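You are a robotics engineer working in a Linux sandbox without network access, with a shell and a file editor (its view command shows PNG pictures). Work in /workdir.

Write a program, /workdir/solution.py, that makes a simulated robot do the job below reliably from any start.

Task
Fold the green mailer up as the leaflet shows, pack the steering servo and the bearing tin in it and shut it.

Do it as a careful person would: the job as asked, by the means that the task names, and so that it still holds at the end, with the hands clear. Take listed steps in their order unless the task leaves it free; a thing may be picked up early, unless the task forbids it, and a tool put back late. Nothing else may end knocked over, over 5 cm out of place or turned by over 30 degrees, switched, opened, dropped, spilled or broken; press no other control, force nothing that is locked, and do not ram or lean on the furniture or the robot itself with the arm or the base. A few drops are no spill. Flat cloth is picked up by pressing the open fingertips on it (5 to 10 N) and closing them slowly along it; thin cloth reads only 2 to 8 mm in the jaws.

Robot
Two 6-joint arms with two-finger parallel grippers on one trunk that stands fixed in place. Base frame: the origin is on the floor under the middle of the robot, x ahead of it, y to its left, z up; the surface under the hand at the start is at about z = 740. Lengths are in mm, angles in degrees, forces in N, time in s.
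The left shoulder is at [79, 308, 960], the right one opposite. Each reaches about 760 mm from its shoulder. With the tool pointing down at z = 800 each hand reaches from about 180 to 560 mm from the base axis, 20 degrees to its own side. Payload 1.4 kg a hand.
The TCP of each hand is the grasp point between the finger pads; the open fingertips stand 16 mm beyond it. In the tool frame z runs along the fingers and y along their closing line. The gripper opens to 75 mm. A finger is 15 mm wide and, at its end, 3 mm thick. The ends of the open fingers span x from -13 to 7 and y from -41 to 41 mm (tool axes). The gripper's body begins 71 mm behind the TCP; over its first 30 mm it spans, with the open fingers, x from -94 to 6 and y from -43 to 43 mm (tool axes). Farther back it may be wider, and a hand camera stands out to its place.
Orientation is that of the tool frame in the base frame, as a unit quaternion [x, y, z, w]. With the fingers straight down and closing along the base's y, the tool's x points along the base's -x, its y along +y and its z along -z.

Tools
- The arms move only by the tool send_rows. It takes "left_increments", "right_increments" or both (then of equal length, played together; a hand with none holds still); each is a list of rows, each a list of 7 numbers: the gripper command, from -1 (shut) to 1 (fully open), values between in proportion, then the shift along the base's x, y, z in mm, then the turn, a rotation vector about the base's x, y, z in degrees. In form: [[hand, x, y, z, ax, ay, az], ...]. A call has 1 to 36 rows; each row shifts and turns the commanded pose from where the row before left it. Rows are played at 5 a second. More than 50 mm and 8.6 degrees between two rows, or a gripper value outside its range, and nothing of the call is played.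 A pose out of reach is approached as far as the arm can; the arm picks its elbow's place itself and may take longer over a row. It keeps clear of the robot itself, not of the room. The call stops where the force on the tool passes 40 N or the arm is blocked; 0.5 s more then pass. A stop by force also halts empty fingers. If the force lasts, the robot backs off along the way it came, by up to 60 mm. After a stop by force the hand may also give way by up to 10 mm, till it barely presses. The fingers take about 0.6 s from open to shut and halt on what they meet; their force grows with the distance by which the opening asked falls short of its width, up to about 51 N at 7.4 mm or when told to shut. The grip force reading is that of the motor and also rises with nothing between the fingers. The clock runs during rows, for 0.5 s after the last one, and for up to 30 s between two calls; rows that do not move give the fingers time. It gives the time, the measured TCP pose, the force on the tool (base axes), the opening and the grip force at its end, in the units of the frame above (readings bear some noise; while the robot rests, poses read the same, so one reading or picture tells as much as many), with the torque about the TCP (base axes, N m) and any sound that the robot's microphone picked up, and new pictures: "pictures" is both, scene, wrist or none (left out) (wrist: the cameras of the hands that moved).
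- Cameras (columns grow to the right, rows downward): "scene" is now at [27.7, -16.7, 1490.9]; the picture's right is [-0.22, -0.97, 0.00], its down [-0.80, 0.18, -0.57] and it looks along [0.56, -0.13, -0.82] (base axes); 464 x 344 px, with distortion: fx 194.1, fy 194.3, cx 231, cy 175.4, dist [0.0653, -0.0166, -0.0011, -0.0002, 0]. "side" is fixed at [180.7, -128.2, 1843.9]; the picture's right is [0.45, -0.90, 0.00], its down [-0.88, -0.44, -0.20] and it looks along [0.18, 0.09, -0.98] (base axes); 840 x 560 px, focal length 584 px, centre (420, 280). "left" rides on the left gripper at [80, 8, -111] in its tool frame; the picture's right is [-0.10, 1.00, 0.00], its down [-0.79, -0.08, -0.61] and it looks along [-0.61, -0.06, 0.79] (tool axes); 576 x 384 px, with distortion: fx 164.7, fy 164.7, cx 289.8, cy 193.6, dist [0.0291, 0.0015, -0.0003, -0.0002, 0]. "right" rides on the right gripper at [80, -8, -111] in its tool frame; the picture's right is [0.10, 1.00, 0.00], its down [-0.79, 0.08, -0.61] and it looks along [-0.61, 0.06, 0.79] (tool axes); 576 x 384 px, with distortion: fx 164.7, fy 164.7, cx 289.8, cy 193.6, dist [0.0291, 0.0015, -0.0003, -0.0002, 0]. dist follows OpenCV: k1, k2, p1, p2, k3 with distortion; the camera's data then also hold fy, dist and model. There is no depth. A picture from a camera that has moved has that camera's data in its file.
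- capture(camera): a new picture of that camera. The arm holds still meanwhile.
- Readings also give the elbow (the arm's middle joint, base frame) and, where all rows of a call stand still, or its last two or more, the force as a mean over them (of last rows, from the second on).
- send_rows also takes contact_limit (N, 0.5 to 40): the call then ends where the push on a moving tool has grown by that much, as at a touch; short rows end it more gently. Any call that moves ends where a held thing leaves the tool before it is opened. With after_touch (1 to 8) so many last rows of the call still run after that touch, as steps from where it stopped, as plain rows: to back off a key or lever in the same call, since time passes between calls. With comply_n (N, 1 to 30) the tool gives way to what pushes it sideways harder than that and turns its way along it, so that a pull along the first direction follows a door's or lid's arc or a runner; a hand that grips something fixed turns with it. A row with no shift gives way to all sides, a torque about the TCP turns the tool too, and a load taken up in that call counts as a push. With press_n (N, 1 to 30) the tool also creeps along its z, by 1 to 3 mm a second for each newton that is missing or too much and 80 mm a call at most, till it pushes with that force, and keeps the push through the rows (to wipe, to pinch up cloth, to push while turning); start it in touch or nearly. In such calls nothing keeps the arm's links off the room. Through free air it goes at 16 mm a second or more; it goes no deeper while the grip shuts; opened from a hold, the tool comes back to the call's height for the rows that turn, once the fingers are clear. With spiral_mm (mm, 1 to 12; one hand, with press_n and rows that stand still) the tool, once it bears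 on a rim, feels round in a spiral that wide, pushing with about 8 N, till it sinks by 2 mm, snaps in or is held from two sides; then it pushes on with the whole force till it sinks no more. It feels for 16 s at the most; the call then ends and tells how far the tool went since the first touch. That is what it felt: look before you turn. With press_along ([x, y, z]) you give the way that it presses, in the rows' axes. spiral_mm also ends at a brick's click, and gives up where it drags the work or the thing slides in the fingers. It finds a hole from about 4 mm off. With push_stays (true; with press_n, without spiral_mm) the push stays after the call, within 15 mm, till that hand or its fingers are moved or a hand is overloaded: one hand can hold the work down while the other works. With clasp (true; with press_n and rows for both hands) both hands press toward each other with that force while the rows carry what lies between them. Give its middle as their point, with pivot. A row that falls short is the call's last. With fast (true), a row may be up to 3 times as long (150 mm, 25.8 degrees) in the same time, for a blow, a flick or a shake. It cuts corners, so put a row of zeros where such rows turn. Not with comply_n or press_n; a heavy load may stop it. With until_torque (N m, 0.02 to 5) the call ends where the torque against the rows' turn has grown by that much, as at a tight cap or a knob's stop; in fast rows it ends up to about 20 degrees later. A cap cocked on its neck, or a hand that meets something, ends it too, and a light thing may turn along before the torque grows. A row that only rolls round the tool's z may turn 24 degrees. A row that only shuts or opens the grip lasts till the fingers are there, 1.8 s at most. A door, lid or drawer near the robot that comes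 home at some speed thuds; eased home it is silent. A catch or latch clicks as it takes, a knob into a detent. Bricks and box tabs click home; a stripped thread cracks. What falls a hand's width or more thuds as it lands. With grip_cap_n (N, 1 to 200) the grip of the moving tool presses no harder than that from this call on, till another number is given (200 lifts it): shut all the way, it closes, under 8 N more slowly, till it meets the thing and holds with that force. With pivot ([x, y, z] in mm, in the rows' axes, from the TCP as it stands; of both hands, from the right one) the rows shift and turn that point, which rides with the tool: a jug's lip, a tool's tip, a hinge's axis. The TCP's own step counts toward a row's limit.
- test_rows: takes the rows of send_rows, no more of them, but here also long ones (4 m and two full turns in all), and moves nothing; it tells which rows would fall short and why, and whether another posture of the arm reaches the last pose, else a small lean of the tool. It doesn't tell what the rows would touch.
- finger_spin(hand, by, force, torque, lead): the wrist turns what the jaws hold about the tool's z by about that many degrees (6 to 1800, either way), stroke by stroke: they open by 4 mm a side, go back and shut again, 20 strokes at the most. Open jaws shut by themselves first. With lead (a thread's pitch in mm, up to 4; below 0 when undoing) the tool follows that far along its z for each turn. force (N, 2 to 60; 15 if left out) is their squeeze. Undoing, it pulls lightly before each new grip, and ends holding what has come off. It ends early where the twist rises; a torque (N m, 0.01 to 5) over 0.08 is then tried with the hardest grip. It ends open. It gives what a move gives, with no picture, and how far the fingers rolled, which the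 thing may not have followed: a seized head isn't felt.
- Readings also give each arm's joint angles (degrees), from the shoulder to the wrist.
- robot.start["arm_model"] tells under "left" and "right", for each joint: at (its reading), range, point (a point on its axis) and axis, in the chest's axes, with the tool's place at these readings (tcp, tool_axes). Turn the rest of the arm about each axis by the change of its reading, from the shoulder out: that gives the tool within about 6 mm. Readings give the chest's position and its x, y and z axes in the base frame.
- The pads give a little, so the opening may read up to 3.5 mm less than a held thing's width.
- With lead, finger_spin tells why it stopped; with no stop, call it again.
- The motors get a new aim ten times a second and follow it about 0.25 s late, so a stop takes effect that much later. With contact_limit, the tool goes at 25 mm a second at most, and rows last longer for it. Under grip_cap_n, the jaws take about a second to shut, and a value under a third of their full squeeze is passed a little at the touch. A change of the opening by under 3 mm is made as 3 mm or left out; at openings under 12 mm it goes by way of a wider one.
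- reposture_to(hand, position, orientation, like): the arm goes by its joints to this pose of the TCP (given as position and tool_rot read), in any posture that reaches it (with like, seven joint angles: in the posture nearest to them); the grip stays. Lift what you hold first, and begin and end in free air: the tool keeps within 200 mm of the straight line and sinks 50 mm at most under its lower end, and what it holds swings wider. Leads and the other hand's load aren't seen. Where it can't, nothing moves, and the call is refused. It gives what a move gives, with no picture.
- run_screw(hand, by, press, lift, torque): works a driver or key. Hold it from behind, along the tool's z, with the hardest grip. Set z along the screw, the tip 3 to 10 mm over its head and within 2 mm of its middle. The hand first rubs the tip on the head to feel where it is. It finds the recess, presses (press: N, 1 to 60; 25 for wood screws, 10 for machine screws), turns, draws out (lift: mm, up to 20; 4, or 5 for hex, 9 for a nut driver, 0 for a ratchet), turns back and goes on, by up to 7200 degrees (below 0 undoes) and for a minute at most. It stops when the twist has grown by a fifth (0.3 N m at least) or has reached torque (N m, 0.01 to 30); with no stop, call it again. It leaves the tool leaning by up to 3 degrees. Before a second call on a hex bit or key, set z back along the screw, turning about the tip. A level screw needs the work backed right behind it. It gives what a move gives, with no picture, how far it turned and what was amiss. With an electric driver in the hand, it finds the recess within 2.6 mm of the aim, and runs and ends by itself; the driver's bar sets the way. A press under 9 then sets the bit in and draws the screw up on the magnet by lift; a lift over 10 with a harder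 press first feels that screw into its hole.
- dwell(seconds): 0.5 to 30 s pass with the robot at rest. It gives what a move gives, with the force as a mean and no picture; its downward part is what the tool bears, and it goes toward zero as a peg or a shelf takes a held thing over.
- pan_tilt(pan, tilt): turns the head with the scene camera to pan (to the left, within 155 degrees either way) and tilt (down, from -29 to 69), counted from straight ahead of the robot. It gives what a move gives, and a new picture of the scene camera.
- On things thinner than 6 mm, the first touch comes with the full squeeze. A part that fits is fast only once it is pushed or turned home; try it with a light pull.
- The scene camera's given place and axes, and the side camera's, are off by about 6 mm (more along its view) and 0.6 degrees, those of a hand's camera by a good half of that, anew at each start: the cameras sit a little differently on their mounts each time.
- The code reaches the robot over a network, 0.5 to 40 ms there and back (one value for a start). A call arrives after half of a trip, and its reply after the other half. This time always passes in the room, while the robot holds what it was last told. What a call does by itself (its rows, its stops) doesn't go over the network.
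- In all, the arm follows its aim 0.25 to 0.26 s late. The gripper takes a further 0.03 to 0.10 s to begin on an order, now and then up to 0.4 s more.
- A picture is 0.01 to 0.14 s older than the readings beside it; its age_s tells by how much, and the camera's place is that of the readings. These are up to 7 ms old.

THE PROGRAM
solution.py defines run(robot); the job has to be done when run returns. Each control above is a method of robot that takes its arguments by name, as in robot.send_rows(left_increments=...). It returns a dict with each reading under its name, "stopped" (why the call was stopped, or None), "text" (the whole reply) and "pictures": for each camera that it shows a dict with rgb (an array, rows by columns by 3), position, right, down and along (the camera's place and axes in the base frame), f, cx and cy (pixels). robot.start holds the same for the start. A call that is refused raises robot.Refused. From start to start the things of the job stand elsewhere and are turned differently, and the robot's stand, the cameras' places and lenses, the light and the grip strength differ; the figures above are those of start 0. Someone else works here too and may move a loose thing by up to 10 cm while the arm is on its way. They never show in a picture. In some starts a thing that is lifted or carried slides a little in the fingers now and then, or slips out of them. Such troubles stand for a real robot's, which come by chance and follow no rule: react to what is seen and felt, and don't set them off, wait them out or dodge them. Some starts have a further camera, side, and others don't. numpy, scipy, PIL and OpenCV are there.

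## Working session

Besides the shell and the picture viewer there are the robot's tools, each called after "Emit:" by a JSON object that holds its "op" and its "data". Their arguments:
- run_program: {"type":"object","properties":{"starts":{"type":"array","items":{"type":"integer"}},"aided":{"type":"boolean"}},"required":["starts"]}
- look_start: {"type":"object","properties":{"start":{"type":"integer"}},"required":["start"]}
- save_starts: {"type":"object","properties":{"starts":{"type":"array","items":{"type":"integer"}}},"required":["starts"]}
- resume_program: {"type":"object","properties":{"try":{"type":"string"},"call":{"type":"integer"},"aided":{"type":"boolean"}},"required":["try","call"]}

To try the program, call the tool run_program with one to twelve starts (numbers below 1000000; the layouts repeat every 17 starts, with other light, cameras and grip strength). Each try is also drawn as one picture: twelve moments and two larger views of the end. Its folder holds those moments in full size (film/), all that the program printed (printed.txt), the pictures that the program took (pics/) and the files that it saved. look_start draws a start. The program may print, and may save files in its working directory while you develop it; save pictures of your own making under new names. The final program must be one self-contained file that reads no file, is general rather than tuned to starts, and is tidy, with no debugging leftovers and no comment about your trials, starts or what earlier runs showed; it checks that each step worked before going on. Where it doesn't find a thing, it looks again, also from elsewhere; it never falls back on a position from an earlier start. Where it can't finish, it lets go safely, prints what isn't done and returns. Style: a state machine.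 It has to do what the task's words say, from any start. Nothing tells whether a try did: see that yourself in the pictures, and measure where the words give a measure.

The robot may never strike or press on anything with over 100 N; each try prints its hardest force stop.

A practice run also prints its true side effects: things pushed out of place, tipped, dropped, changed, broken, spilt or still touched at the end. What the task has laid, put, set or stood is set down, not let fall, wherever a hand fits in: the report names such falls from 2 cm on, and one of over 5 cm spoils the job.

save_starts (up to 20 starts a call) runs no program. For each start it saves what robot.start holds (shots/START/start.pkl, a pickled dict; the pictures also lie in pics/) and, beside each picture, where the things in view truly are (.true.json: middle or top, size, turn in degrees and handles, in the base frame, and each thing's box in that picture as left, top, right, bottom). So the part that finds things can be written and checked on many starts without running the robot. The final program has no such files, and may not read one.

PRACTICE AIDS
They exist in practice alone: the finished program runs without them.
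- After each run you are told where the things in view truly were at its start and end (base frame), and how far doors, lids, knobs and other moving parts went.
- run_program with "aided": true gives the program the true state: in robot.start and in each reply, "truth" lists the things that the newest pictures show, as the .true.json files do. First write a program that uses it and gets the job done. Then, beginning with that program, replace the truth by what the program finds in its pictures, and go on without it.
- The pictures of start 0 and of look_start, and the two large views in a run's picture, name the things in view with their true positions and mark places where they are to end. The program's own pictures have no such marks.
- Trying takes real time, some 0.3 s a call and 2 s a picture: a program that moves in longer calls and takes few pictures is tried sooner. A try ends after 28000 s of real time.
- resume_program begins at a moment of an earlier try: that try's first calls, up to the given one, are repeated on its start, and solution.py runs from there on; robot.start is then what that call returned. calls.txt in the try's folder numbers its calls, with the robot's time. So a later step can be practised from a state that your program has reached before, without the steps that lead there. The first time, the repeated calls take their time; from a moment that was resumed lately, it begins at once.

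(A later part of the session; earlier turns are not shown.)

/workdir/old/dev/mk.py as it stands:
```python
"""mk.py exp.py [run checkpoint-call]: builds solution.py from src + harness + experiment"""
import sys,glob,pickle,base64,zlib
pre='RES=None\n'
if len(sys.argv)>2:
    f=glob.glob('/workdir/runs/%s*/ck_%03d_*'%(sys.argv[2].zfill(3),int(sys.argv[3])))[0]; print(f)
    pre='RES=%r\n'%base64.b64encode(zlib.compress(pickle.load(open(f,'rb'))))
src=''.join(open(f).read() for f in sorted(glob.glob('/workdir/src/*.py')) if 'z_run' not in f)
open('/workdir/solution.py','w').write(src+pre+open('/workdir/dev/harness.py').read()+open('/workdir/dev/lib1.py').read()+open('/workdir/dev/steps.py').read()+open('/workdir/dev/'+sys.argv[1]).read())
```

```bash
cd /workdir && cat tmp/x.py && cat tmp/t26.py && cat dev/mk.py
```

```text
TRACE=('pinch_tuck','lower_lid')
def patch(job): job.rig.balances={c:np.ones(3) for c in('scene','left','right')}
STOP=lambda job: job.state[0] in('recover','inspect')
"""every shut attempt of these runs: misses along the way"""
exec(open('/workdir/dev/ob.py').read())
import re
fmt=lambda v:','.join('%.0f'%x for x in v)
for R in sys.argv[1:]:
  for d in sorted(glob.glob('/workdir/runs/%03d_*'%int(R))):
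    r='%s.%s'%(R,d.split('start')[1])
    cks=sorted((int(f.split('ck_')[1][:4]),f.split('_')[-1][:-4]) for f in glob.glob(d+'/ck_*'))
    if not any(k=='shut' for _,k in cks): continue
    L={l['n']:l for l in pickle.load(open(d+'/log.pkl','rb'))}; C={(o[1],o[2]):o for o in obs(r) if o[0]=='cmd'}; txt=open(d+'/log.txt').read()
    for (a,k),(b,k2) in zip(cks,cks[1:]):
        if k!='shut': continue
        import types,zlib
        ck(r,a); job=pickle.loads(zlib.decompress(pickle.load(open(d+'/ck_%04d_shut.pkl'%a,'rb'))))[3]; m=job.mailer; S={}
        for n in range(a+1,b+1):
            l=L[n]; at=l['at']
            if 'left_position' not in l['r'] or 'settle' in at or 'approach' in at: continue
            for h in job.hands:
                if (n,h.hand) in C:
                    _,_,_,h.aim,c,h.heading,h.push,*_=C[n,h.hand]; h.read(l['r']); e=(h.now()[0]-h.aimed()[0])@m.axes
                    key=next((s for s in('fork','pinch','lower') if s in at),None)
                    if key and (h.hand=='right')==(key=='fork') and h.push.any(): S.setdefault(key,[]).append((e,h.push[2],h.width-np.nan))
        t=txt[txt.index('\n%d shut'%a if '\n%d shut'%a in txt else '%d shut'%a)+1:].split('\n')[1:]; t=[x for x in t if 'held thing' not in x and 'heard' not in x and ':' not in x[:30].replace('shut:','')][0]
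        res=t[t.index('shut:')+6:][:32] if 'shut:' in t else ' '.join(re.findall(r'(?:lid|wL)=-?\d+',t))+' '+''.join(re.findall(r'\(\d+,-?\d+\) -\d+',t))
        f=S.get('fork',[])
        print(r,a,'t%.0f'%m.angles['tuck'],'| F z',fmt([x[0][2] for x in f]),'end',fmt(f[-1][0]) if f else '','%.1f'%-f[-1][1] if f else '','| P',' '.join(fmt(x[0]) for x in S.get('pinch',[])[1:]),'| L',' '.join(fmt(x[0]) for x in S.get('lower',[])[:3]),'|',res)
"""mk.py [-r run.start:call ...] [-x 'python code' | -f file] | final : builds solution.py"""
import sys,glob,pickle,base64,re
a=sys.argv[1:]; files=sorted(glob.glob('/workdir/src/*.py'))
if a==['final']: open('/workdir/solution.py','w').write(''.join(open(f).read() for f in files)); sys.exit()
res={}; post=''
for x in a:
    m=re.fullmatch(r'(\d+)\.(\d+):(\d+)',x)
    if m:
        d='/workdir/runs/%03d_start%s'%(int(m[1]),m[2]); f=sorted(glob.glob(d+'/ck_%04d_*'%int(m[3])))[0]
        L=pickle.load(open(d+'/log.pkl','rb')); l=[l['r'] for l in L if l['n']<=int(m[3]) and 'left_position' in l['r']][-1]
        res[(l['time'],*l['left_position'],*l['right_position'])]=base64.b64encode(pickle.load(open(f,'rb')))
if '-f' in a: post+=open(a[a.index('-f')+1]).read()
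if '-x' in a: post+=a[a.index('-x')+1]+'\n'
open('/workdir/solution.py','w').write(''.join(open(f).read() for f in files if 'z_run' not in f)+'RES=%r\n'%res+open('/workdir/dev/harness.py').read()+post)
```

```bash
cd /workdir && cat src/a_base.py src/b_card.py src/c_arm.py
```

```text
"""Folds the green mailer up as its leaflet shows, packs the steering servo and the bearing tin, and shuts it.

The program keeps a model of the mailer (its place and the angle of each crease) and fits it to the pictures.
The flat blank also serves as the target that shows how the soft arms truly stand. A state machine, Job, looks
at the mailer after every step and goes on with the first thing that is still to do:

    learn         find the blank and the things; calibrate the arms and the scene camera
    clear         put the things where the blank won't sweep over them
    slide, spin   lay the blank sideways before the robot
    crack_front, fold_front, crack_back, raise_back, shift, fold_back
                  stand the front and back walls up, and turn the lid to the back
    fold_ears     fold the four ears in
    make_side     raise each side wall, roll it over the ears and click it home
    fold_wing     fold the lid's wings
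    pack          set each thing down in the box
    crack_tuck, shut
                  bend the tuck flap in and shut the lid
    recover, seek, set_upright, open_lid, press_lid
                  get back on course after trouble

Lengths are in mm, angles in degrees and forces in N.
"""
import re
from collections import Counter
from contextlib import suppress
from typing import NamedTuple

import cv2
import numpy as np
from numpy.linalg import norm
from scipy.optimize import least_squares
from scipy.spatial import cKDTree
from scipy.spatial.transform import Rotation

HANDS = ("left", "right")
EX, EY, EZ = np.eye(3)
TABLE = 740.0
FIELD = ((0, 900), (-750, 750))  # the part of the room that is searched, in x and y


def vec(*values):
    return np.array(values, float)


def unit(v):
    return np.asarray(v, float) / norm(v)


def skew(v):
    return np.array([[0, -v[2], v[1]], [v[2], 0, -v[0]], [-v[1], v[0], 0]])


def turn(axis, degrees):
    """The matrix of a turn about an axis."""
    k, a = skew(unit(axis)), np.radians(degrees)
    return np.eye(3) + np.sin(a) * k + (1 - np.cos(a)) * k @ k


def from_rotvec(degrees):
    return Rotation.from_rotvec(np.radians(degrees)).as_matrix()


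def to_rotvec(matrix):
    return np.degrees(Rotation.from_matrix(matrix).as_rotvec())


def wrap(degrees):
    return (degrees + 180) % 360 - 180


def frame(z, x):
    """Tool axes with the fingers along z and the camera's side toward x."""
    z = unit(z)
    x = unit(np.asarray(x, float) - z * np.dot(x, z))
    return np.column_stack([x, np.cross(z, x), z])


def posture(side, inward, ahead, bearing):
    """Tool axes for the left (side 1) or right (side -1) hand.

    The fingers lean inward and ahead from straight down; the camera bears from the robot's side outward."""
    z = unit([np.tan(np.radians(ahead)), -side * np.tan(np.radians(inward)), -1])
    x = turn(EZ, -side * bearing) @ -EX
    return frame(z, x - (x @ z) / (1 - z[2]) * (z - EZ))


# ------------------------------------------------------------------ the mailer
# Its own frame: x along the base to the right, y toward the lid, z up from the table.

CARD = 3.0  # its thickness


def mirrored(half):
    return half + [(-x, y) for x, y in reversed(half)]


def build_panels():
    """name: (parent, point on the crease, crease axis, outline in the flat blank)"""
    corner = [(52.5 + 22 * np.cos(a), 248.5 + 22 * np.sin(a)) for a in np.radians([0, 22, 45, 68, 90])]
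    notch = [(10.5, -113), (9.1, -107.8), (5.2, -103.9)]
    panels = {
        "base": (None, (0, 0), EX, mirrored([(90.7, -54), (90.7, 54)])),
        "front": ("base", (0, -54), -EX, mirrored([(0.1, -102.5)] + notch[::-1] + [(87.4, -113), (87.4, -54)])),
        "back": ("base", (0, 54), EX, mirrored([(87.4, 54), (87.4, 113)])),
        "lid": ("back", (0, 113), EX, mirrored([(79.2, 113), (79.2, 217.5)])),
        "tuck": ("lid", (0, 217.5), EX, mirrored([(74.5, 217.5)] + corner)),
    }
    ear = [(87.4, 57), (133, 57), (137, 61), (137, 96), (112, 110), (87.4, 111)]
    wing = [(79.2, 116), (90, 118), (102, 125.5), (115, 139), (129, 160), (129, 193), (79.2, 210.5)]
    for s, side in ((1, "R"), (-1, "L")):
        parts = {
            "outer": ("base", 90.7, [(90.7, -54.5), (149.9, -54.5), (149.9, 54.5), (90.7, 54.5)]),
            "top": ("outer" + side, 149.9, [(149.9, -51), (156.6, -51), (156.6, 51), (149.9, 51)]),
            "inner": ("top" + side, 156.6, [(156.6, -51), (214, -48), (214, 48), (156.6, 51)]),
            "front_ear": ("front", 87.4, [(x, -y) for x, y in reversed(ear)]),
            "back_ear": ("back", 87.4, ear),
            "wing": ("lid", 79.2, wing),
        }
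        for name, (parent, x, outline) in parts.items():
            panels[name + side] = (parent, (s * x, 0), -s * EY, [(s * a, b) for a, b in outline[::s]])
    return panels


PANELS = build_panels()
NAMES = list(PANELS)
CREASES = NAMES[1:]
LOCKED = dict(outer=89.6, top=81, inner=99, front_ear=89.5, back_ear=89.5)  # a finished side
CREASE_LENGTHS = dict(front=175, back=175, lid=158, front_ear=54, back_ear=54)


def lineage(name):
    """The creases that lie between the base and a panel."""
    return [] if name == "base" else lineage(PANELS[name][0]) + [name]


def sample_outline(outline, pitch):
    """Points along an outline and the direction of the edge at each."""
    points, tangents = [], []
    for a, b in zip(outline, outline[1:] + outline[:1]):
        a, b = vec(*a, 0), vec(*b, 0)
        n = max(1, round(norm(b - a) / pitch))
        points += [a + (b - a) * (i + 0.5) / n for i in range(n)]
        tangents += [unit(b - a)] * n
    return np.array(points), np.array(tangents)


def fine_outline(outline):
    """An outline with its long edges divided, so that they can bend in a distorted picture."""
    points = []
    for a, b in zip(outline, outline[1:] + outline[:1]):
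        n = int(np.hypot(b[0] - a[0], b[1] - a[1]) // 25) + 1
        points += list(np.linspace(vec(*a, 0), vec(*b, 0), n, endpoint=False))
    return np.array(points)


EDGES = {name: sample_outline(panel[3], 4.0) for name, panel in PANELS.items()}
OUTLINES = {name: fine_outline(panel[3]) for name, panel in PANELS.items()}


class Mailer:
    """Where the mailer lies and how far each crease is folded. Tipped, it rests on its back wall, not its base."""

    def __init__(self, origin, yaw, angles=None, tipped=False):
        self.origin, self.yaw, self.tipped = np.array(origin, float), float(yaw), tipped
        self.angles = dict(angles or dict.fromkeys(CREASES, 0.0))

    def copy(self, **angles):
        return Mailer(self.origin, self.yaw, {**self.angles, **angles}, self.tipped)

    def moved(self, x, y, yaw):
        return Mailer(self.origin + vec(x, y, 0), self.yaw + yaw, self.angles, self.tipped)

    def roll(self, side):
        """Takes the wall of side L or R to be finished."""
        self.angles.update({name + side: angle for name, angle in LOCKED.items()}, front=89, back=89)

    def gap(self, other):
        """About how far the card moves from this place to the other's."""
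        return norm(other.origin - self.origin) + 2 * abs(other.yaw - self.yaw)

    def is_raised(self, panel):
        return abs(self.angles[panel]) > 3 or sum(self.angles[name] for name in lineage(panel)) > 20

    @property
    def axes(self):
        return turn(EZ, self.yaw)

    def to_world(self, point):
        return np.asarray(point, float) @ self.axes.T + self.origin

    def to_own(self, point):
        return (np.asarray(point, float) - self.origin) @ self.axes

    def placements(self):
        """For each panel the rotation and shift that take the flat blank to the world."""
        tilt, heel = turn(-EX, self.angles["back"] * self.tipped), vec(*PANELS["back"][1], CARD / 2)
        placed = {"base": (self.axes @ tilt, self.to_world(heel - tilt @ heel))}
        for name in CREASES:
            parent, point, axis, _ = PANELS[name]
            rot, shift = placed[parent]
            fold, pivot = turn(axis, self.angles[name]), vec(*point, CARD / 2)
            placed[name] = (rot @ fold, shift + rot @ (pivot - fold @ pivot))
        return placed

    def point(self, panel, x, y, z=0):
        """Where a point of the flat blank is now."""
        rot, shift = self.placements()[panel]
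        return rot @ vec(x, y, z) + shift

    def normal(self, panel):
        """The way that a panel's inner face looks."""
        return self.placements()[panel][0][:, 2]

    def crease(self, name):
        """A point on the crease and the axis that it folds about."""
        parent, point, axis, _ = PANELS[name]
        rot, shift = self.placements()[parent]
        return rot @ vec(*point, CARD / 2) + shift, rot @ axis

    def cloud(self):
        """Points all over the card."""
        rims = [EDGES[name][0][::2] @ rot.T + shift for name, (rot, shift) in self.placements().items()]
        return np.vstack([rim.mean(0) + share * (rim - rim.mean(0)) for rim in rims for share in (1, 0.75, 0.5, 0.2)])

    def outlines(self):
        return [(OUTLINES[name] + CARD / 2 * EZ) @ rot.T + shift for name, (rot, shift) in self.placements().items()]


# ------------------------------------------------------------------ the arms

JOINTS = [0, 1, 3, 4, 5, 6]  # the readings that belong to joints that move
SOFTNESS = np.degrees(1 / vec(80, 80, 80, 15, 15, 10))  # degrees that a motor gives for each N m
FLEX = vec(0.04, 0.04, 0.04, 0.6, 0.5, 0.6)  # and the joint beyond the motor
DEADBAND = vec(0.33, 1.05, 0.7, 0.7, 0.74, 0.58)  # degrees that a joint trails by friction
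JITTER = vec(0.12, 0.18, 0.22, 0.25, 0.25, 0.5)  # misses too small to mend
BACKLASH = vec(0.2, 0.08, 0.04, 0.07, 0.07, 0.09)
JOINT_PACE = 18  # degrees a row that a joint keeps up with
TIP = vec(-1, 0, 16)  # midway between the fingertips, in the tool frame
CAMERA = vec(87, 0, -136)  # the middle of the hand camera's housing, from TIP
WRIST = vec(-43, 0, -256)
STAND, STAND_TOP = 170, 895  # how far ahead the robot's own stand reaches, and how high with some margin
SIDE = 500  # how far to its side a hand goes of its own accord; the table may end at a wall
# Balls, from TIP, that cover a finger and the hand's body: x, y, z and radius.
FINGER = np.array([(0, 2, -4, 7), (-6, 3, -16, 13), (-14, 5, -31, 15),
                   (-36, 7, -46, 15), (-5, 7, -50, 14), (-66, 10, -62, 15)])
PALM = np.array([(x, y, -85, 24) for x in (-75, -43, -11) for y in (-27, 27)]
                + [(-43, 0, -130, 35), (35, 0, -142, 18), (*CAMERA, 33)])

# How an arm truly stands: joint offsets, sag of joints 2, 4 and 5, shift and tilt of the
# shoulder, shift and turn of the hand's camera. What is expected, and how far it may be off.
ERRORS_EXPECTED = vec(*[0] * 6, 0.07, 0.35, -0.45, 0, 0, 0, 0, -0.2, *[0] * 6)
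ERRORS_SPREAD = vec(1, 1, 1, 4, 3, 4, 0.03, 0.2, 0.2, 20, 4, 4, 0.15, 0.2, 3, 3, 3, 0.3, 0.3, 0.3)


def turns(axis, degrees):
    """The matrices of many turns about one unit axis."""
    k, a = skew(axis), np.radians(degrees)[:, None, None]
    return np.eye(3) + np.sin(a) * k + (1 - np.cos(a)) * (k @ k)


class Arm:
    """Kinematics of one arm. Joint angles come as rows; poses are those of TIP."""

    def __init__(self, hand, start):
        model, chest = start["arm_model"][hand], vec(*start["chest position"])
        self.hand = hand
        self.at = vec(*model["at"])[JOINTS]
        self.limits = np.array(model["range"])[JOINTS]
        self.points = np.array(model["point"])[JOINTS] + chest
        self.axes = [unit(a) for a in np.array(model["axis"])[JOINTS]]
        self.tool = Rotation.from_matrix(np.transpose(model["tool_axes"])).as_matrix()
        self.tip = model["tcp"] + chest + self.tool @ TIP
        tip, axes = self.read_pose(start)
        camera = View(start["pictures"][hand])
        self.mount = axes.T @ (camera.position - tip), axes.T @ camera.axes
        self.errors = ERRORS_EXPECTED.copy()

    def read_pose(self, reply):
        axes = Rotation.from_quat(reply[self.hand + "_tool_rot"]).as_matrix()
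        return reply[self.hand + "_position"] + axes @ TIP, axes

    def chain(self, q):
        """Tip, tool axes, and each joint's place and axis for an arm without errors."""
        rot, shift = np.tile(np.eye(3), (len(q), 1, 1)), np.zeros((len(q), 3))
        places, axes = [], []
        for point, axis, angle in zip(self.points, self.axes, (q - self.at).T):
            places.append(rot @ point + shift)
            axes.append(rot @ axis)
            rot = rot @ turns(axis, angle)
            shift = places[-1] - rot @ point
        return rot @ self.tip + shift, rot @ self.tool, np.stack(places, 1), np.stack(axes, 1)

    def unchain(self, tips, tools):
        """Joint angles for poses of an arm without errors, and the room left to the joints' ends."""
        q = np.tile(vec(0, 35, 85, 55, 90, 0), (len(tips), 1))
        out = tips - 150 * tools[:, :, 2] - self.points[0]
        q[:, 0] = np.degrees(np.arctan2(out[:, 1], out[:, 0])) * self.axes[0][2]
        for _ in range(60):
            tip, tool, places, axes = self.chain(q)
            miss = np.hstack([tips - tip, 200 * np.radians(to_rotvec(tools @ tool.transpose(0, 2, 1)))])
            if abs(miss).max() < 0.01:
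                break
            jac = np.concatenate([np.cross(axes, tip[:, None] - places), 200 * axes], 2)
            normal = jac @ jac.transpose(0, 2, 1) + 25 * np.eye(6)
            step = np.degrees(np.linalg.solve(normal, jac @ miss[..., None]))[..., 0]
            q += step / np.maximum(1, abs(step).max(1, keepdims=True) / 20)
        q[:, 5] = wrap(q[:, 5])
        room = np.minimum(q - self.limits[:, 0], self.limits[:, 1] - q).min(1)
        return q, np.where(abs(miss).max(1) < 0.5, room, -99)

    def sag(self, q):
        """How far the arm's own weight bends each joint."""
        tip, tool, places, axes = self.chain(q)
        middles = np.concatenate([(places[:, 1:5] + places[:, 2:]) / 2, (tip + tool @ vec(-40, 0, -106))[:, None]], 1)
        weights = vec(1.5, 1, 0.45, 0.4, 0.7)[:, None] * -9.81e-3 * EZ
        bent = np.zeros_like(q)
        for j, give in zip((1, 3, 4), self.errors[6:9]):
            moment = np.cross(middles[:, j - 1:] - places[:, j, None], weights[j - 1:]).sum(1)
            bent[:, j] = give * (moment * axes[:, j]).sum(1)
        return bent

    def shoulder(self):
        tilt = from_rotvec([*self.errors[12:14], 0])
        return tilt, self.errors[9:12] + self.points[0] - tilt @ self.points[0]

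    def pose(self, q):
        """Where the hand truly is at these motor angles."""
        tip, tool, _, _ = self.chain(q + self.errors[:6] + self.sag(q))
        tilt, shift = self.shoulder()
        return tip @ tilt.T + shift, tilt @ tool

    def camera(self, q):
        """Where the hand's camera truly is at these motor angles."""
        tip, tool = self.pose(q)
        return tip + tool @ (self.mount[0] + self.errors[14:17]), tool @ from_rotvec(self.errors[17:]) @ self.mount[1]

    def solve(self, tips, tools):
        """Motor angles that truly put the hand at these poses, and the room left to the joints' ends."""
        tilt, shift = self.shoulder()
        q, room = self.unchain((np.array(tips) - shift) @ tilt, tilt.T @ np.array(tools))
        q = q - self.errors[:6] - self.sag(q)
        return q, np.where(room > -99, np.minimum(q - self.limits[:, 0], self.limits[:, 1] - q).min(1), room)

    def balls(self, q, openings):
        """Middles and radii of balls that cover the hand and the forearm, in all of these postures."""
        (tips, tools), places = self.pose(q), self.chain(q)[2]
        fingers = [(FINGER[:, :3] + openings[:, None, None] / 2 * EY) * vec(1, s, 1) for s in (1, -1)]
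        own = np.concatenate([*fingers, np.tile(PALM[:, :3], (len(q), 1, 1))], 1)
        forearm = np.linspace(places[:, 3], places[:, 2], 6, axis=1)
        middles = np.concatenate([tips[:, None] + own @ tools.transpose(0, 2, 1), places[:, 4:], forearm], 1)
        return middles.reshape(-1, 3), np.tile(np.r_[FINGER[:, 3], FINGER[:, 3], PALM[:, 3], 36, 32, [44] * 6], len(q))

    def torques(self, q, loads):
        """What each joint has to exert, in N m, for the tip to exert these forces and moments."""
        tip, _, places, axes = self.chain(q)
        return (np.concatenate([np.cross(axes, tip[:, None] - places), axes], 2) @ loads[..., None])[..., 0] / 1000
```

```bash
cd /workdir && cat src/e_rig.py src/k_job.py src/z_run.py
```

```text
# ------------------------------------------------------------------ moving

class Trouble(Exception):
    """A step went wrong; the hands have to get clear and the scene be looked at anew."""


def load(force, lever=(0, 0, 0)):
    """Force and moment about TIP of a force that the hand exerts at lever from TIP."""
    return np.concatenate([force, np.cross(lever, force)])


class Way(NamedTuple):
    """A waypoint of TIP. What is left out stays as it was; push is the force, or load, that the hand is to exert."""
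    tip: object = None
    tool: object = None
    opening: object = None
    push: object = None
    rows: object = None


class Hand(Arm):
    """An arm with what it was last told. Commands lead the aim by the joints' friction and by the push."""

    def __init__(self, hand, start):
        super().__init__(hand, start)
        self.side, self.mark = (1, "L") if hand == "left" else (-1, "R")
        self.usual_lead = np.zeros(6)
        self.opening = start[hand + "_gripper_width"]
        self.read(start)
        self.halt(start)
        self.drop_aim()

    def halt(self, reply):
        """Takes the pose that is read for the one commanded, as the robot does after a stop."""
        self.sent = self.read_pose(reply)

    def drop_aim(self):
        """Gives up the way that was planned, and aims at where the hand is."""
        self.heading, self.lead, self.push = np.zeros(6), np.zeros(6), np.zeros(6)
        self.aim = self.motors.copy()

    def read(self, reply):
        tip, tool = self.read_pose(reply)
        self.motors = self.unchain(tip[None], tool[None])[0][0]
        self.width = reply[self.hand + "_gripper_width"]

    @property
    def angles(self):
        """The joints' angles beyond the motors' play and flex."""
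        return self.motors - BACKLASH * self.heading - FLEX * self.torques(self.motors[None], self.push[None])[0]

    def now(self):
        return [part[0] for part in self.pose(self.angles[None])]

    def aimed(self):
        return [part[0] for part in self.pose(self.aim[None])]

    def miss(self):
        """How far the fingertips are from their aim."""
        return self.now()[0] - self.aimed()[0]

    def reaches(self, ways, room=2):
        return self.solve([w.tip for w in ways], [w.tool for w in ways])[1].min() > room

    def eased(self, tip, tool, opening=None):
        """A waypoint in free air, moved off the stand and the wall, and turned as far as the arm needs to reach it."""
        camera, wrist = tip + tool @ CAMERA, tip + tool @ WRIST
        tip = tip + max(0, STAND + 55 - camera[0]) * (camera[2] < STAND_TOP + 75) * EX
        tip = tip - max(0, max(self.side * camera[1], self.side * wrist[1]) + 40 - SIDE) * self.side * EY
        reach = (tip - self.points[0]) * vec(1, 1, 0)
        to_easiest = to_rotvec(frame(unit(reach) * norm(reach / 620) ** 2 - EZ, -reach) @ tool.T)
        tools = [turn(np.cross(reach, EZ), angle) @ tool for angle in range(0, 25, 4)]
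        tools += [from_rotvec(share * to_easiest) @ tool for share in np.linspace(0.1, 1, 10)]
        room = self.solve([tip] * len(tools), tools)[1]
        return Way(tip, tools[np.minimum(room, 7).argmax()], opening)

    def trace(self, ways, pace, swing):
        """Joint angles, opening and push for each row of a way through these waypoints.

        Where a joint would come to its end, the fingers lean a little away from the shoulder."""
        (tip, tool), opening, push, steps = self.aimed(), self.opening, self.push, []
        for way in ways:
            shift = np.zeros(3) if way.tip is None else way.tip - tip
            twist = np.zeros(3) if way.tool is None else to_rotvec(way.tool @ tool.T)
            widen = 0 if way.opening is None else way.opening - opening
            press = np.zeros(6) if way.push is None else np.pad(way.push, (0, 6 - len(way.push))) - push
            needed = max(norm(shift) / pace, norm(twist) / swing, abs(widen) / 25, norm(press[:3]) / 5)
            rows = way.rows or int(needed) + 1
            for share in np.arange(1, rows + 1) / rows:
                steps.append((tip + share * shift, from_rotvec(share * twist) @ tool,
                              opening + share * widen, push + share * press))
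            tip, tool, opening, push = steps[-1]
        tips, tools, openings, pushes = map(np.array, zip(*steps))
        q, room = self.solve(tips, tools)
        for _ in range(6):
            tight = room < 1
            if tight.any():
                tools[tight] = [turn(np.cross(tip - self.points[0], EZ), 2) for tip in tips[tight]] @ tools[tight]
                q[tight], room[tight] = self.solve(tips[tight], tools[tight])
        if room.min() < 0:
            raise Trouble(f"the {self.hand} hand can't reach {tips[room.argmin()].round()}")
        travel = np.diff([self.aim, *q], axis=0)
        splits = abs(travel).max(1).astype(int) // JOINT_PACE + 1
        q = self.aim + np.repeat(travel / splits[:, None], splits, 0).cumsum(0)
        return q, np.repeat(openings, splits), np.repeat(pushes, splits, 0)

    def command(self, q, openings, pushes):
        """The poses to command for the joints to go along q."""
        leads = []
        for target in q:
            travel = target - self.aim
            self.heading = np.clip(self.heading + travel / 0.2, -1, 1)
            self.lead = self.usual_lead + (self.lead - self.usual_lead) * np.exp(-abs(travel) / 3)
            self.aim = target
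            leads.append(self.lead + (DEADBAND + BACKLASH) * self.heading)
        commanded = q + leads + (SOFTNESS + FLEX) * self.torques(q, pushes)
        commanded = np.clip(commanded, self.limits[:, 0] + 0.7, self.limits[:, 1] - 0.7)
        self.opening, self.push = openings[-1], pushes[-1]
        return list(zip(*self.chain(commanded)[:2], openings))

    def rows(self, poses):
        """Rows for send_rows that lead through these commanded poses."""
        rows = []
        for tip, tool, opening in poses:
            shift = tip - self.sent[0] - (tool - self.sent[1]) @ TIP
            rows.append([np.clip(opening / 37.5 - 1, -1, 1), *shift, *to_rotvec(tool @ self.sent[1].T)])
            self.sent = tip, tool
        return rows

    def take_back(self, rows):
        """Undoes the last rows that were made for it, since the robot hasn't played them."""
        for row in rows[::-1]:
            tip, tool = self.sent
            before = from_rotvec(-row[4:]) @ tool
            self.sent = tip - row[1:4] + (before - tool) @ TIP, before

    def mend(self):
        """Changes the leads so that each joint makes up what it lacks of its aim."""
        lack = self.aim - self.angles
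        lacking = abs(lack) > JITTER
        self.usual_lead += 0.15 * lack * (abs(self.heading) > 0.9)
        self.lead += lack * np.where(np.sign(lack) * self.heading > 0.9, 1, 0.7) * lacking
        self.heading = np.where(lacking, np.sign(lack), self.heading)


class Rig:
    """Both hands, the cameras and the microphone."""

    def __init__(self, robot):
        self.robot = robot
        self.hands = [Hand(name, robot.start) for name in HANDS]
        self.balances = {camera: View(picture).white_balance() for camera, picture in robot.start["pictures"].items()}
        self.scene_camera, self.heard = None, ""

    def take(self, reply):
        """Notes a reply's readings and sounds. A stop is trouble."""
        self.heard += str(reply.get("heard", ""))
        for hand in self.hands:
            hand.read(reply)
        if reply["stopped"]:
            for hand in self.hands:
                hand.halt(reply)
            self.abandon(reply["stopped"])

    def abandon(self, reason):
        for hand in self.hands:
            hand.drop_aim()
        raise Trouble(reason)

    def move(self, paths, pace=30, swing=7, **options):
        """Takes each hand of paths through its waypoints, at so many millimetres and degrees a row."""
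        traces = {hand: hand.trace(ways, pace, swing) for hand, ways in paths.items()}
        count = max(len(q) for q, _, _ in traces.values())
        self.play({hand: hand.command(*[np.concatenate([part, part[[-1] * (count - len(part))]]) for part in trace])
                   for hand, trace in traces.items()}, **options)

    def play(self, plans, **options):
        """Sends commanded poses, and goes on after a call that has ended early for a harmless reason.

        Card that gives way in the jaws ends a call as a lost load does, and so does a row that falls a little short."""
        rows = np.array([hand.rows(poses) for hand, poses in plans.items()])
        splits = np.maximum(norm(rows[..., 1:4], axis=2) / 49, norm(rows[..., 4:], axis=2) / 8.4).max(0).astype(int) + 1
        rows[..., 1:] /= splits[:, None]
        rows, sources = np.repeat(rows, splits, 1), np.repeat(np.arange(len(splits)), splits)
        for first in range(0, len(sources), 36):
            parts = {hand.hand + "_increments": part[first:first + 36].tolist() for hand, part in zip(plans, rows)}
            reply = self.robot.send_rows(**parts, **options)
            if "left the tool" in (reply["stopped"] or ""):
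                row = re.search(r"row (\d+)", reply["stopped"])
                played = sources[min(first + int(row[1]) - 1, len(sources) - 1)] if row else -1
                self.hold_again(reply, plans)
                return self.play({hand: poses[played:] for hand, poses in plans.items()}, **options)
            self.take(reply)
            if any("out of reach" in key for key in reply):
                played = sources[first + self.fall_short(reply, dict(zip(plans, rows[:, first:])))] + 1
                if played < len(splits):
                    self.play({hand: poses[played:] for hand, poses in plans.items()}, **options)
                return

    def hold_again(self, reply, moving):
        """After a harmless stop, has a hand that is at rest take up its push again."""
        resting = {hand: [(*hand.sent, hand.opening)] * 2 for hand in self.hands if hand not in moving}
        self.take({**reply, "stopped": None})
        for hand in self.hands:
            hand.halt(reply)
        if resting:
            self.play(resting)

    def fall_short(self, reply, rows):
        """Notes how far each hand's rows were played, when one fell short. Gives that row's index."""
        notes = {hand: note for hand in rows for key, note in reply.items() if f"{hand.hand} hand out of reach" in key}
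        figures = {hand: re.search(r"row (\d+):.* ([\d.]+) mm.* ([\d.]+) deg", note) for hand, note in notes.items()}
        last = min(int(found[1]) for found in figures.values()) - 1
        lacks = {hand: float(found[2]) + 3 * float(found[3]) for hand, found in figures.items()}
        for hand, own in rows.items():
            length = norm(own[last, 1:4]) + 3 * norm(own[last, 4:])
            hand.take_back([own[last] * min(lacks.get(hand, 0) / max(length, 0.1), 1), *own[last + 1:]])
        if max(lacks.values()) > 18:
            self.abandon(notes[max(lacks, key=lacks.get)])
        return last

    def agree(self):
        """Tells the robot outright the poses that the hands are taken to be commanded to."""
        for hand in self.hands:
            tip, tool = hand.sent
            with suppress(self.robot.Refused):
                self.take(self.robot.reposture_to(hand=hand.hand, position=(tip - tool @ TIP).tolist(),
                                                  orientation=Rotation.from_matrix(tool).as_quat().tolist(),
                                                  like=np.insert(hand.motors, 2, 0).tolist()))

    def settle(self, hands, within=1.5):
        """Brings hands that are in free air right onto their aims."""
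        self.move({hand: [Way(rows=1)] for hand in hands})
        for _ in range(4):
            misses = {hand: norm(hand.miss()) for hand in hands}
            off = [hand for hand in hands if misses[hand] > within]
            if max(misses.values()) > 15:
                raise Trouble("something is in the way")
            if not off:
                return
            for hand in off:
                hand.mend()
            self.move({hand: [Way(rows=2)] for hand in off})

    def wait(self, seconds):
        self.take(self.robot.dwell(seconds=seconds))

    def capture(self, camera):
        return View(self.robot.capture(camera=camera)["pictures"][camera], self.balances[camera])

    def look(self, hand):
        """A view of a hand's camera, placed by the calibrated arm."""
        view = self.capture(hand.hand)
        view.position, view.axes = [part[0] for part in hand.camera(hand.angles[None])]
        return view

    def survey(self):
        """A view of the scene camera, placed as calibrated once it is."""
        view = self.capture("scene")
        if self.scene_camera:
            view.position, view.axes, decoys = self.scene_camera
            view.ignore(decoys)
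        return view

    def aim_head(self, pan, tilt):
        self.scene_camera = None
        self.take(self.robot.pan_tilt(pan=pan, tilt=tilt))


def calibrate(hands, sightings, mailer):
    """Fits the arms' errors and the blank's place to sightings: hand, joint angles, view and covariance.

    Each sighting's camera was fitted to the blank as it lies in mailer. Gives the blank and the typical miss."""
    size = len(ERRORS_EXPECTED)
    slack = np.diag(vec(0.5, 0.5, 0.5, 0.1, 0.1, 0.1) ** 2)
    groups = []
    for hand in hands:
        own = [s for s in sightings if s[0] is hand]
        if own:
            groups.append((hand, np.array([s[1] for s in own]), mailer.to_own([s[2].position for s in own]),
                           mailer.axes.T @ np.array([s[2].axes for s in own]),
                           np.array([np.linalg.inv(np.linalg.cholesky(s[3] + slack)) for s in own])))

    def moved(x):
        return Mailer(mailer.origin + x[-4:-1] * vec(10, 10, 1), mailer.yaw + 1.5 * x[-1])

    def misses(x):
        blank, parts = moved(x), []
        for i, (hand, q, positions, axes, whiten) in enumerate(groups):
            hand.errors = ERRORS_EXPECTED + ERRORS_SPREAD * x[i * size:(i + 1) * size]
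            position, rot = hand.camera(q)
            twist = to_rotvec(blank.axes @ axes @ rot.transpose(0, 2, 1))
            miss = np.hstack([blank.to_world(positions) - position, twist])
            parts.append((whiten @ miss[..., None]).ravel())
        return np.concatenate(parts + [x])

    x = least_squares(misses, np.zeros(len(groups) * size + 4), method="lm", xtol=1e-4).x
    return moved(x), np.sqrt(np.mean(misses(x)[:-len(x)] ** 2))


def agreeing(hands, sightings, mailer):
    """The sightings without those, three at most, that spoil the fit of the rest."""
    for _ in range(3):
        options = [sightings] + [sightings[:i] + sightings[i + 1:] for i in range(len(sightings))]
        misses = [calibrate(hands, option, mailer)[1] for option in options]
        if min(misses) > 0.8 * misses[0]:
            break
        sightings = options[np.argmin(misses)]
    return sightings


# ------------------------------------------------------------------ the state machine

class Job(Packing):
    """A state is the name of a method with its arguments.

        learn -> inspect -> a step -> inspect -> ... -> done
        any state, on trouble -> recover -> inspect
        any state, once its tries are used up -> give_up

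    The state inspect checks in new pictures what the last step has done, and picks the next one by that."""

    USUAL_TRIES = 4
    TRIES = dict(slide=10, spin=5, crack_front=8, shift=10, seek=8, clear=6, pack=6, inspect=150, recover=25)

    def __init__(self, robot):
        super().__init__(robot)
        self.state, self.tries = ("learn",), Counter()
        self.troubles = (Trouble, robot.Refused, ValueError)  # the last from a fit or a path that has no solution

    def run(self):
        while self.state[0] not in ("done", "give_up"):
            self.state = self.step(*self.state)
        self.finish()

    def step(self, name, *arguments):
        """Runs a state and gives the next one."""
        key = (name, *[a for a in arguments if isinstance(a, (Hand, Thing))])
        self.tries[key] += 1
        if self.tries[key] > self.TRIES.get(name, self.USUAL_TRIES):
            return "give_up", name
        try:
            return getattr(self, name)(*arguments) or ("inspect",)
        except self.troubles as trouble:
            print(f"{name}: {trouble}")
            return ("recover",)

    def let_go(self):
        """Sets down what is held, opens the jaws and gets the hands clear."""
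        if self.held:
            self.put_back()
        openings = {hand: min(hand.width + 14, 75) if hand.width > 1 else 0 for hand in self.hands}
        self.rig.move({hand: [Way(push=RELAXED), Way(opening=opening, rows=3)] for hand, opening in openings.items()},
                      grip_cap_n=FULL_GRIP)
        self.park(*self.hands)

    def finish(self):
        """Gets the hands clear and tells how far the job has got."""
        for _ in range(self.USUAL_TRIES):
            try:
                self.let_go()
                break
            except self.troubles as trouble:
                print(f"letting go: {trouble}")
        if self.state[0] == "done":
            print("The mailer is folded, packed and shut.")
            return
        undone = ["folding the box"] * (len(self.locked) < 2)
        undone += [f"packing the {thing.name}" for thing in self.things if thing not in self.packed]
        print(f"Gave up at the step {self.state[1]}. Not done: {', '.join(undone + ['shutting the lid'])}.")

    def recover(self):
        """Lets go and finds the mailer again from afar."""
        self.upset = True
        self.let_go()
        self.rig.agree()
        if self.table is None:
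            return ("learn",)
        self.mailer = search_place(self.mailer, [self.rig.survey()])
        return ("inspect",)

    def inspect(self):
        """Looks at the mailer with all three cameras and gives the first step that is still to do."""
        scene = self.observe(*self.hands)
        self.note_locked()
        self.note_packed(scene)
        if self.mailer.tipped:
            return ("raise_back",) if abs(self.mailer.axes[1, 1]) > 0.8 else ("set_upright",)
        return self.next_flat() or self.next_wall() or self.next_lid() or ("done",)

    def off(self, goal, distance, angle):
        """Whether the mailer lies farther than that from where it is wanted."""
        return norm(goal.origin - self.mailer.origin) > distance or abs(wrap(goal.yaw - self.mailer.yaw)) > angle

    def short_of(self, crease, good, enough, *key):
        """Whether a crease needs more folding: below good at first, below enough after two tries."""
        return self.mailer.angles[crease] < (good if self.tries[key] < 2 else enough)

    def next_flat(self):
        """The steps for which the mailer lies sideways."""
        angles = self.mailer.angles
        if angles["back"] > 22:
            return None
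        for thing in self.things:
            if thing.place is None:
                return "seek", thing
            if abs(thing.place[1]) < ASIDE - 30:
                return "clear", thing
        goal = self.sideways()
        if angles["front"] < 45 and self.off(goal, 20, 180):
            return ("slide",)
        if angles["front"] < 45 and self.off(goal, np.inf, 7):
            return ("spin",)
        if angles["front"] < 6:
            return ("crack_front",)
        if self.short_of("front", 78, 70, "fold_front"):
            return ("fold_front",)
        if angles["back"] > 5:
            return ("raise_back",)
        return ("shift", goal) if self.off(goal, 30, 10) else ("crack_back",)

    def next_wall(self):
        """The steps that make the box, with its lid at the back."""
        angles = self.mailer.angles
        if len(self.locked) == 2:
            return None
        bare = all(angles[name] < 45 for name in CREASES if "ear" in name)
        if bare and self.short_of("back", 78, 68, "fold_back"):
            goal = self.work_place(-90, 362)
            return ("shift", goal) if self.off(goal, 18, 6) else ("fold_back",)
        goal = self.work_place(-90, 400)
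        if self.off(goal, 15, 5):
            return "shift", goal
        open_sides = [hand for hand in (self.right, self.left) if hand not in self.locked]
        for hand in open_sides:
            walls = [wall for wall in ("back", "front")
                     if self.short_of(f"{wall}_ear{hand.mark}", 68, 55, "fold_ears", hand)]
            if walls:
                return "fold_ears", hand, walls
        return "make_side", open_sides[0]

    def next_lid(self):
        """Packing and shutting."""
        angles = self.mailer.angles
        if angles["lid"] > 68:
            return ("press_lid", self.right) if angles["lid"] < 85 else None
        if angles["lid"] > 15:
            return ("open_lid",)
        goal = self.work_place(-90, 400)
        if self.off(goal, 20, 6):
            return "shift", goal
        for hand in (self.right, self.left):
            if self.short_of("wing" + hand.mark, 84, 78, "fold_wing", hand):
                return "fold_wing", hand
        for thing in self.things:
            if thing not in self.packed:
                return "seek" if thing.place is None else "pack", thing
        return ("crack_tuck",) if angles["tuck"] < 28 else ("shut",)


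def run(robot):
    Job(robot).run()
```

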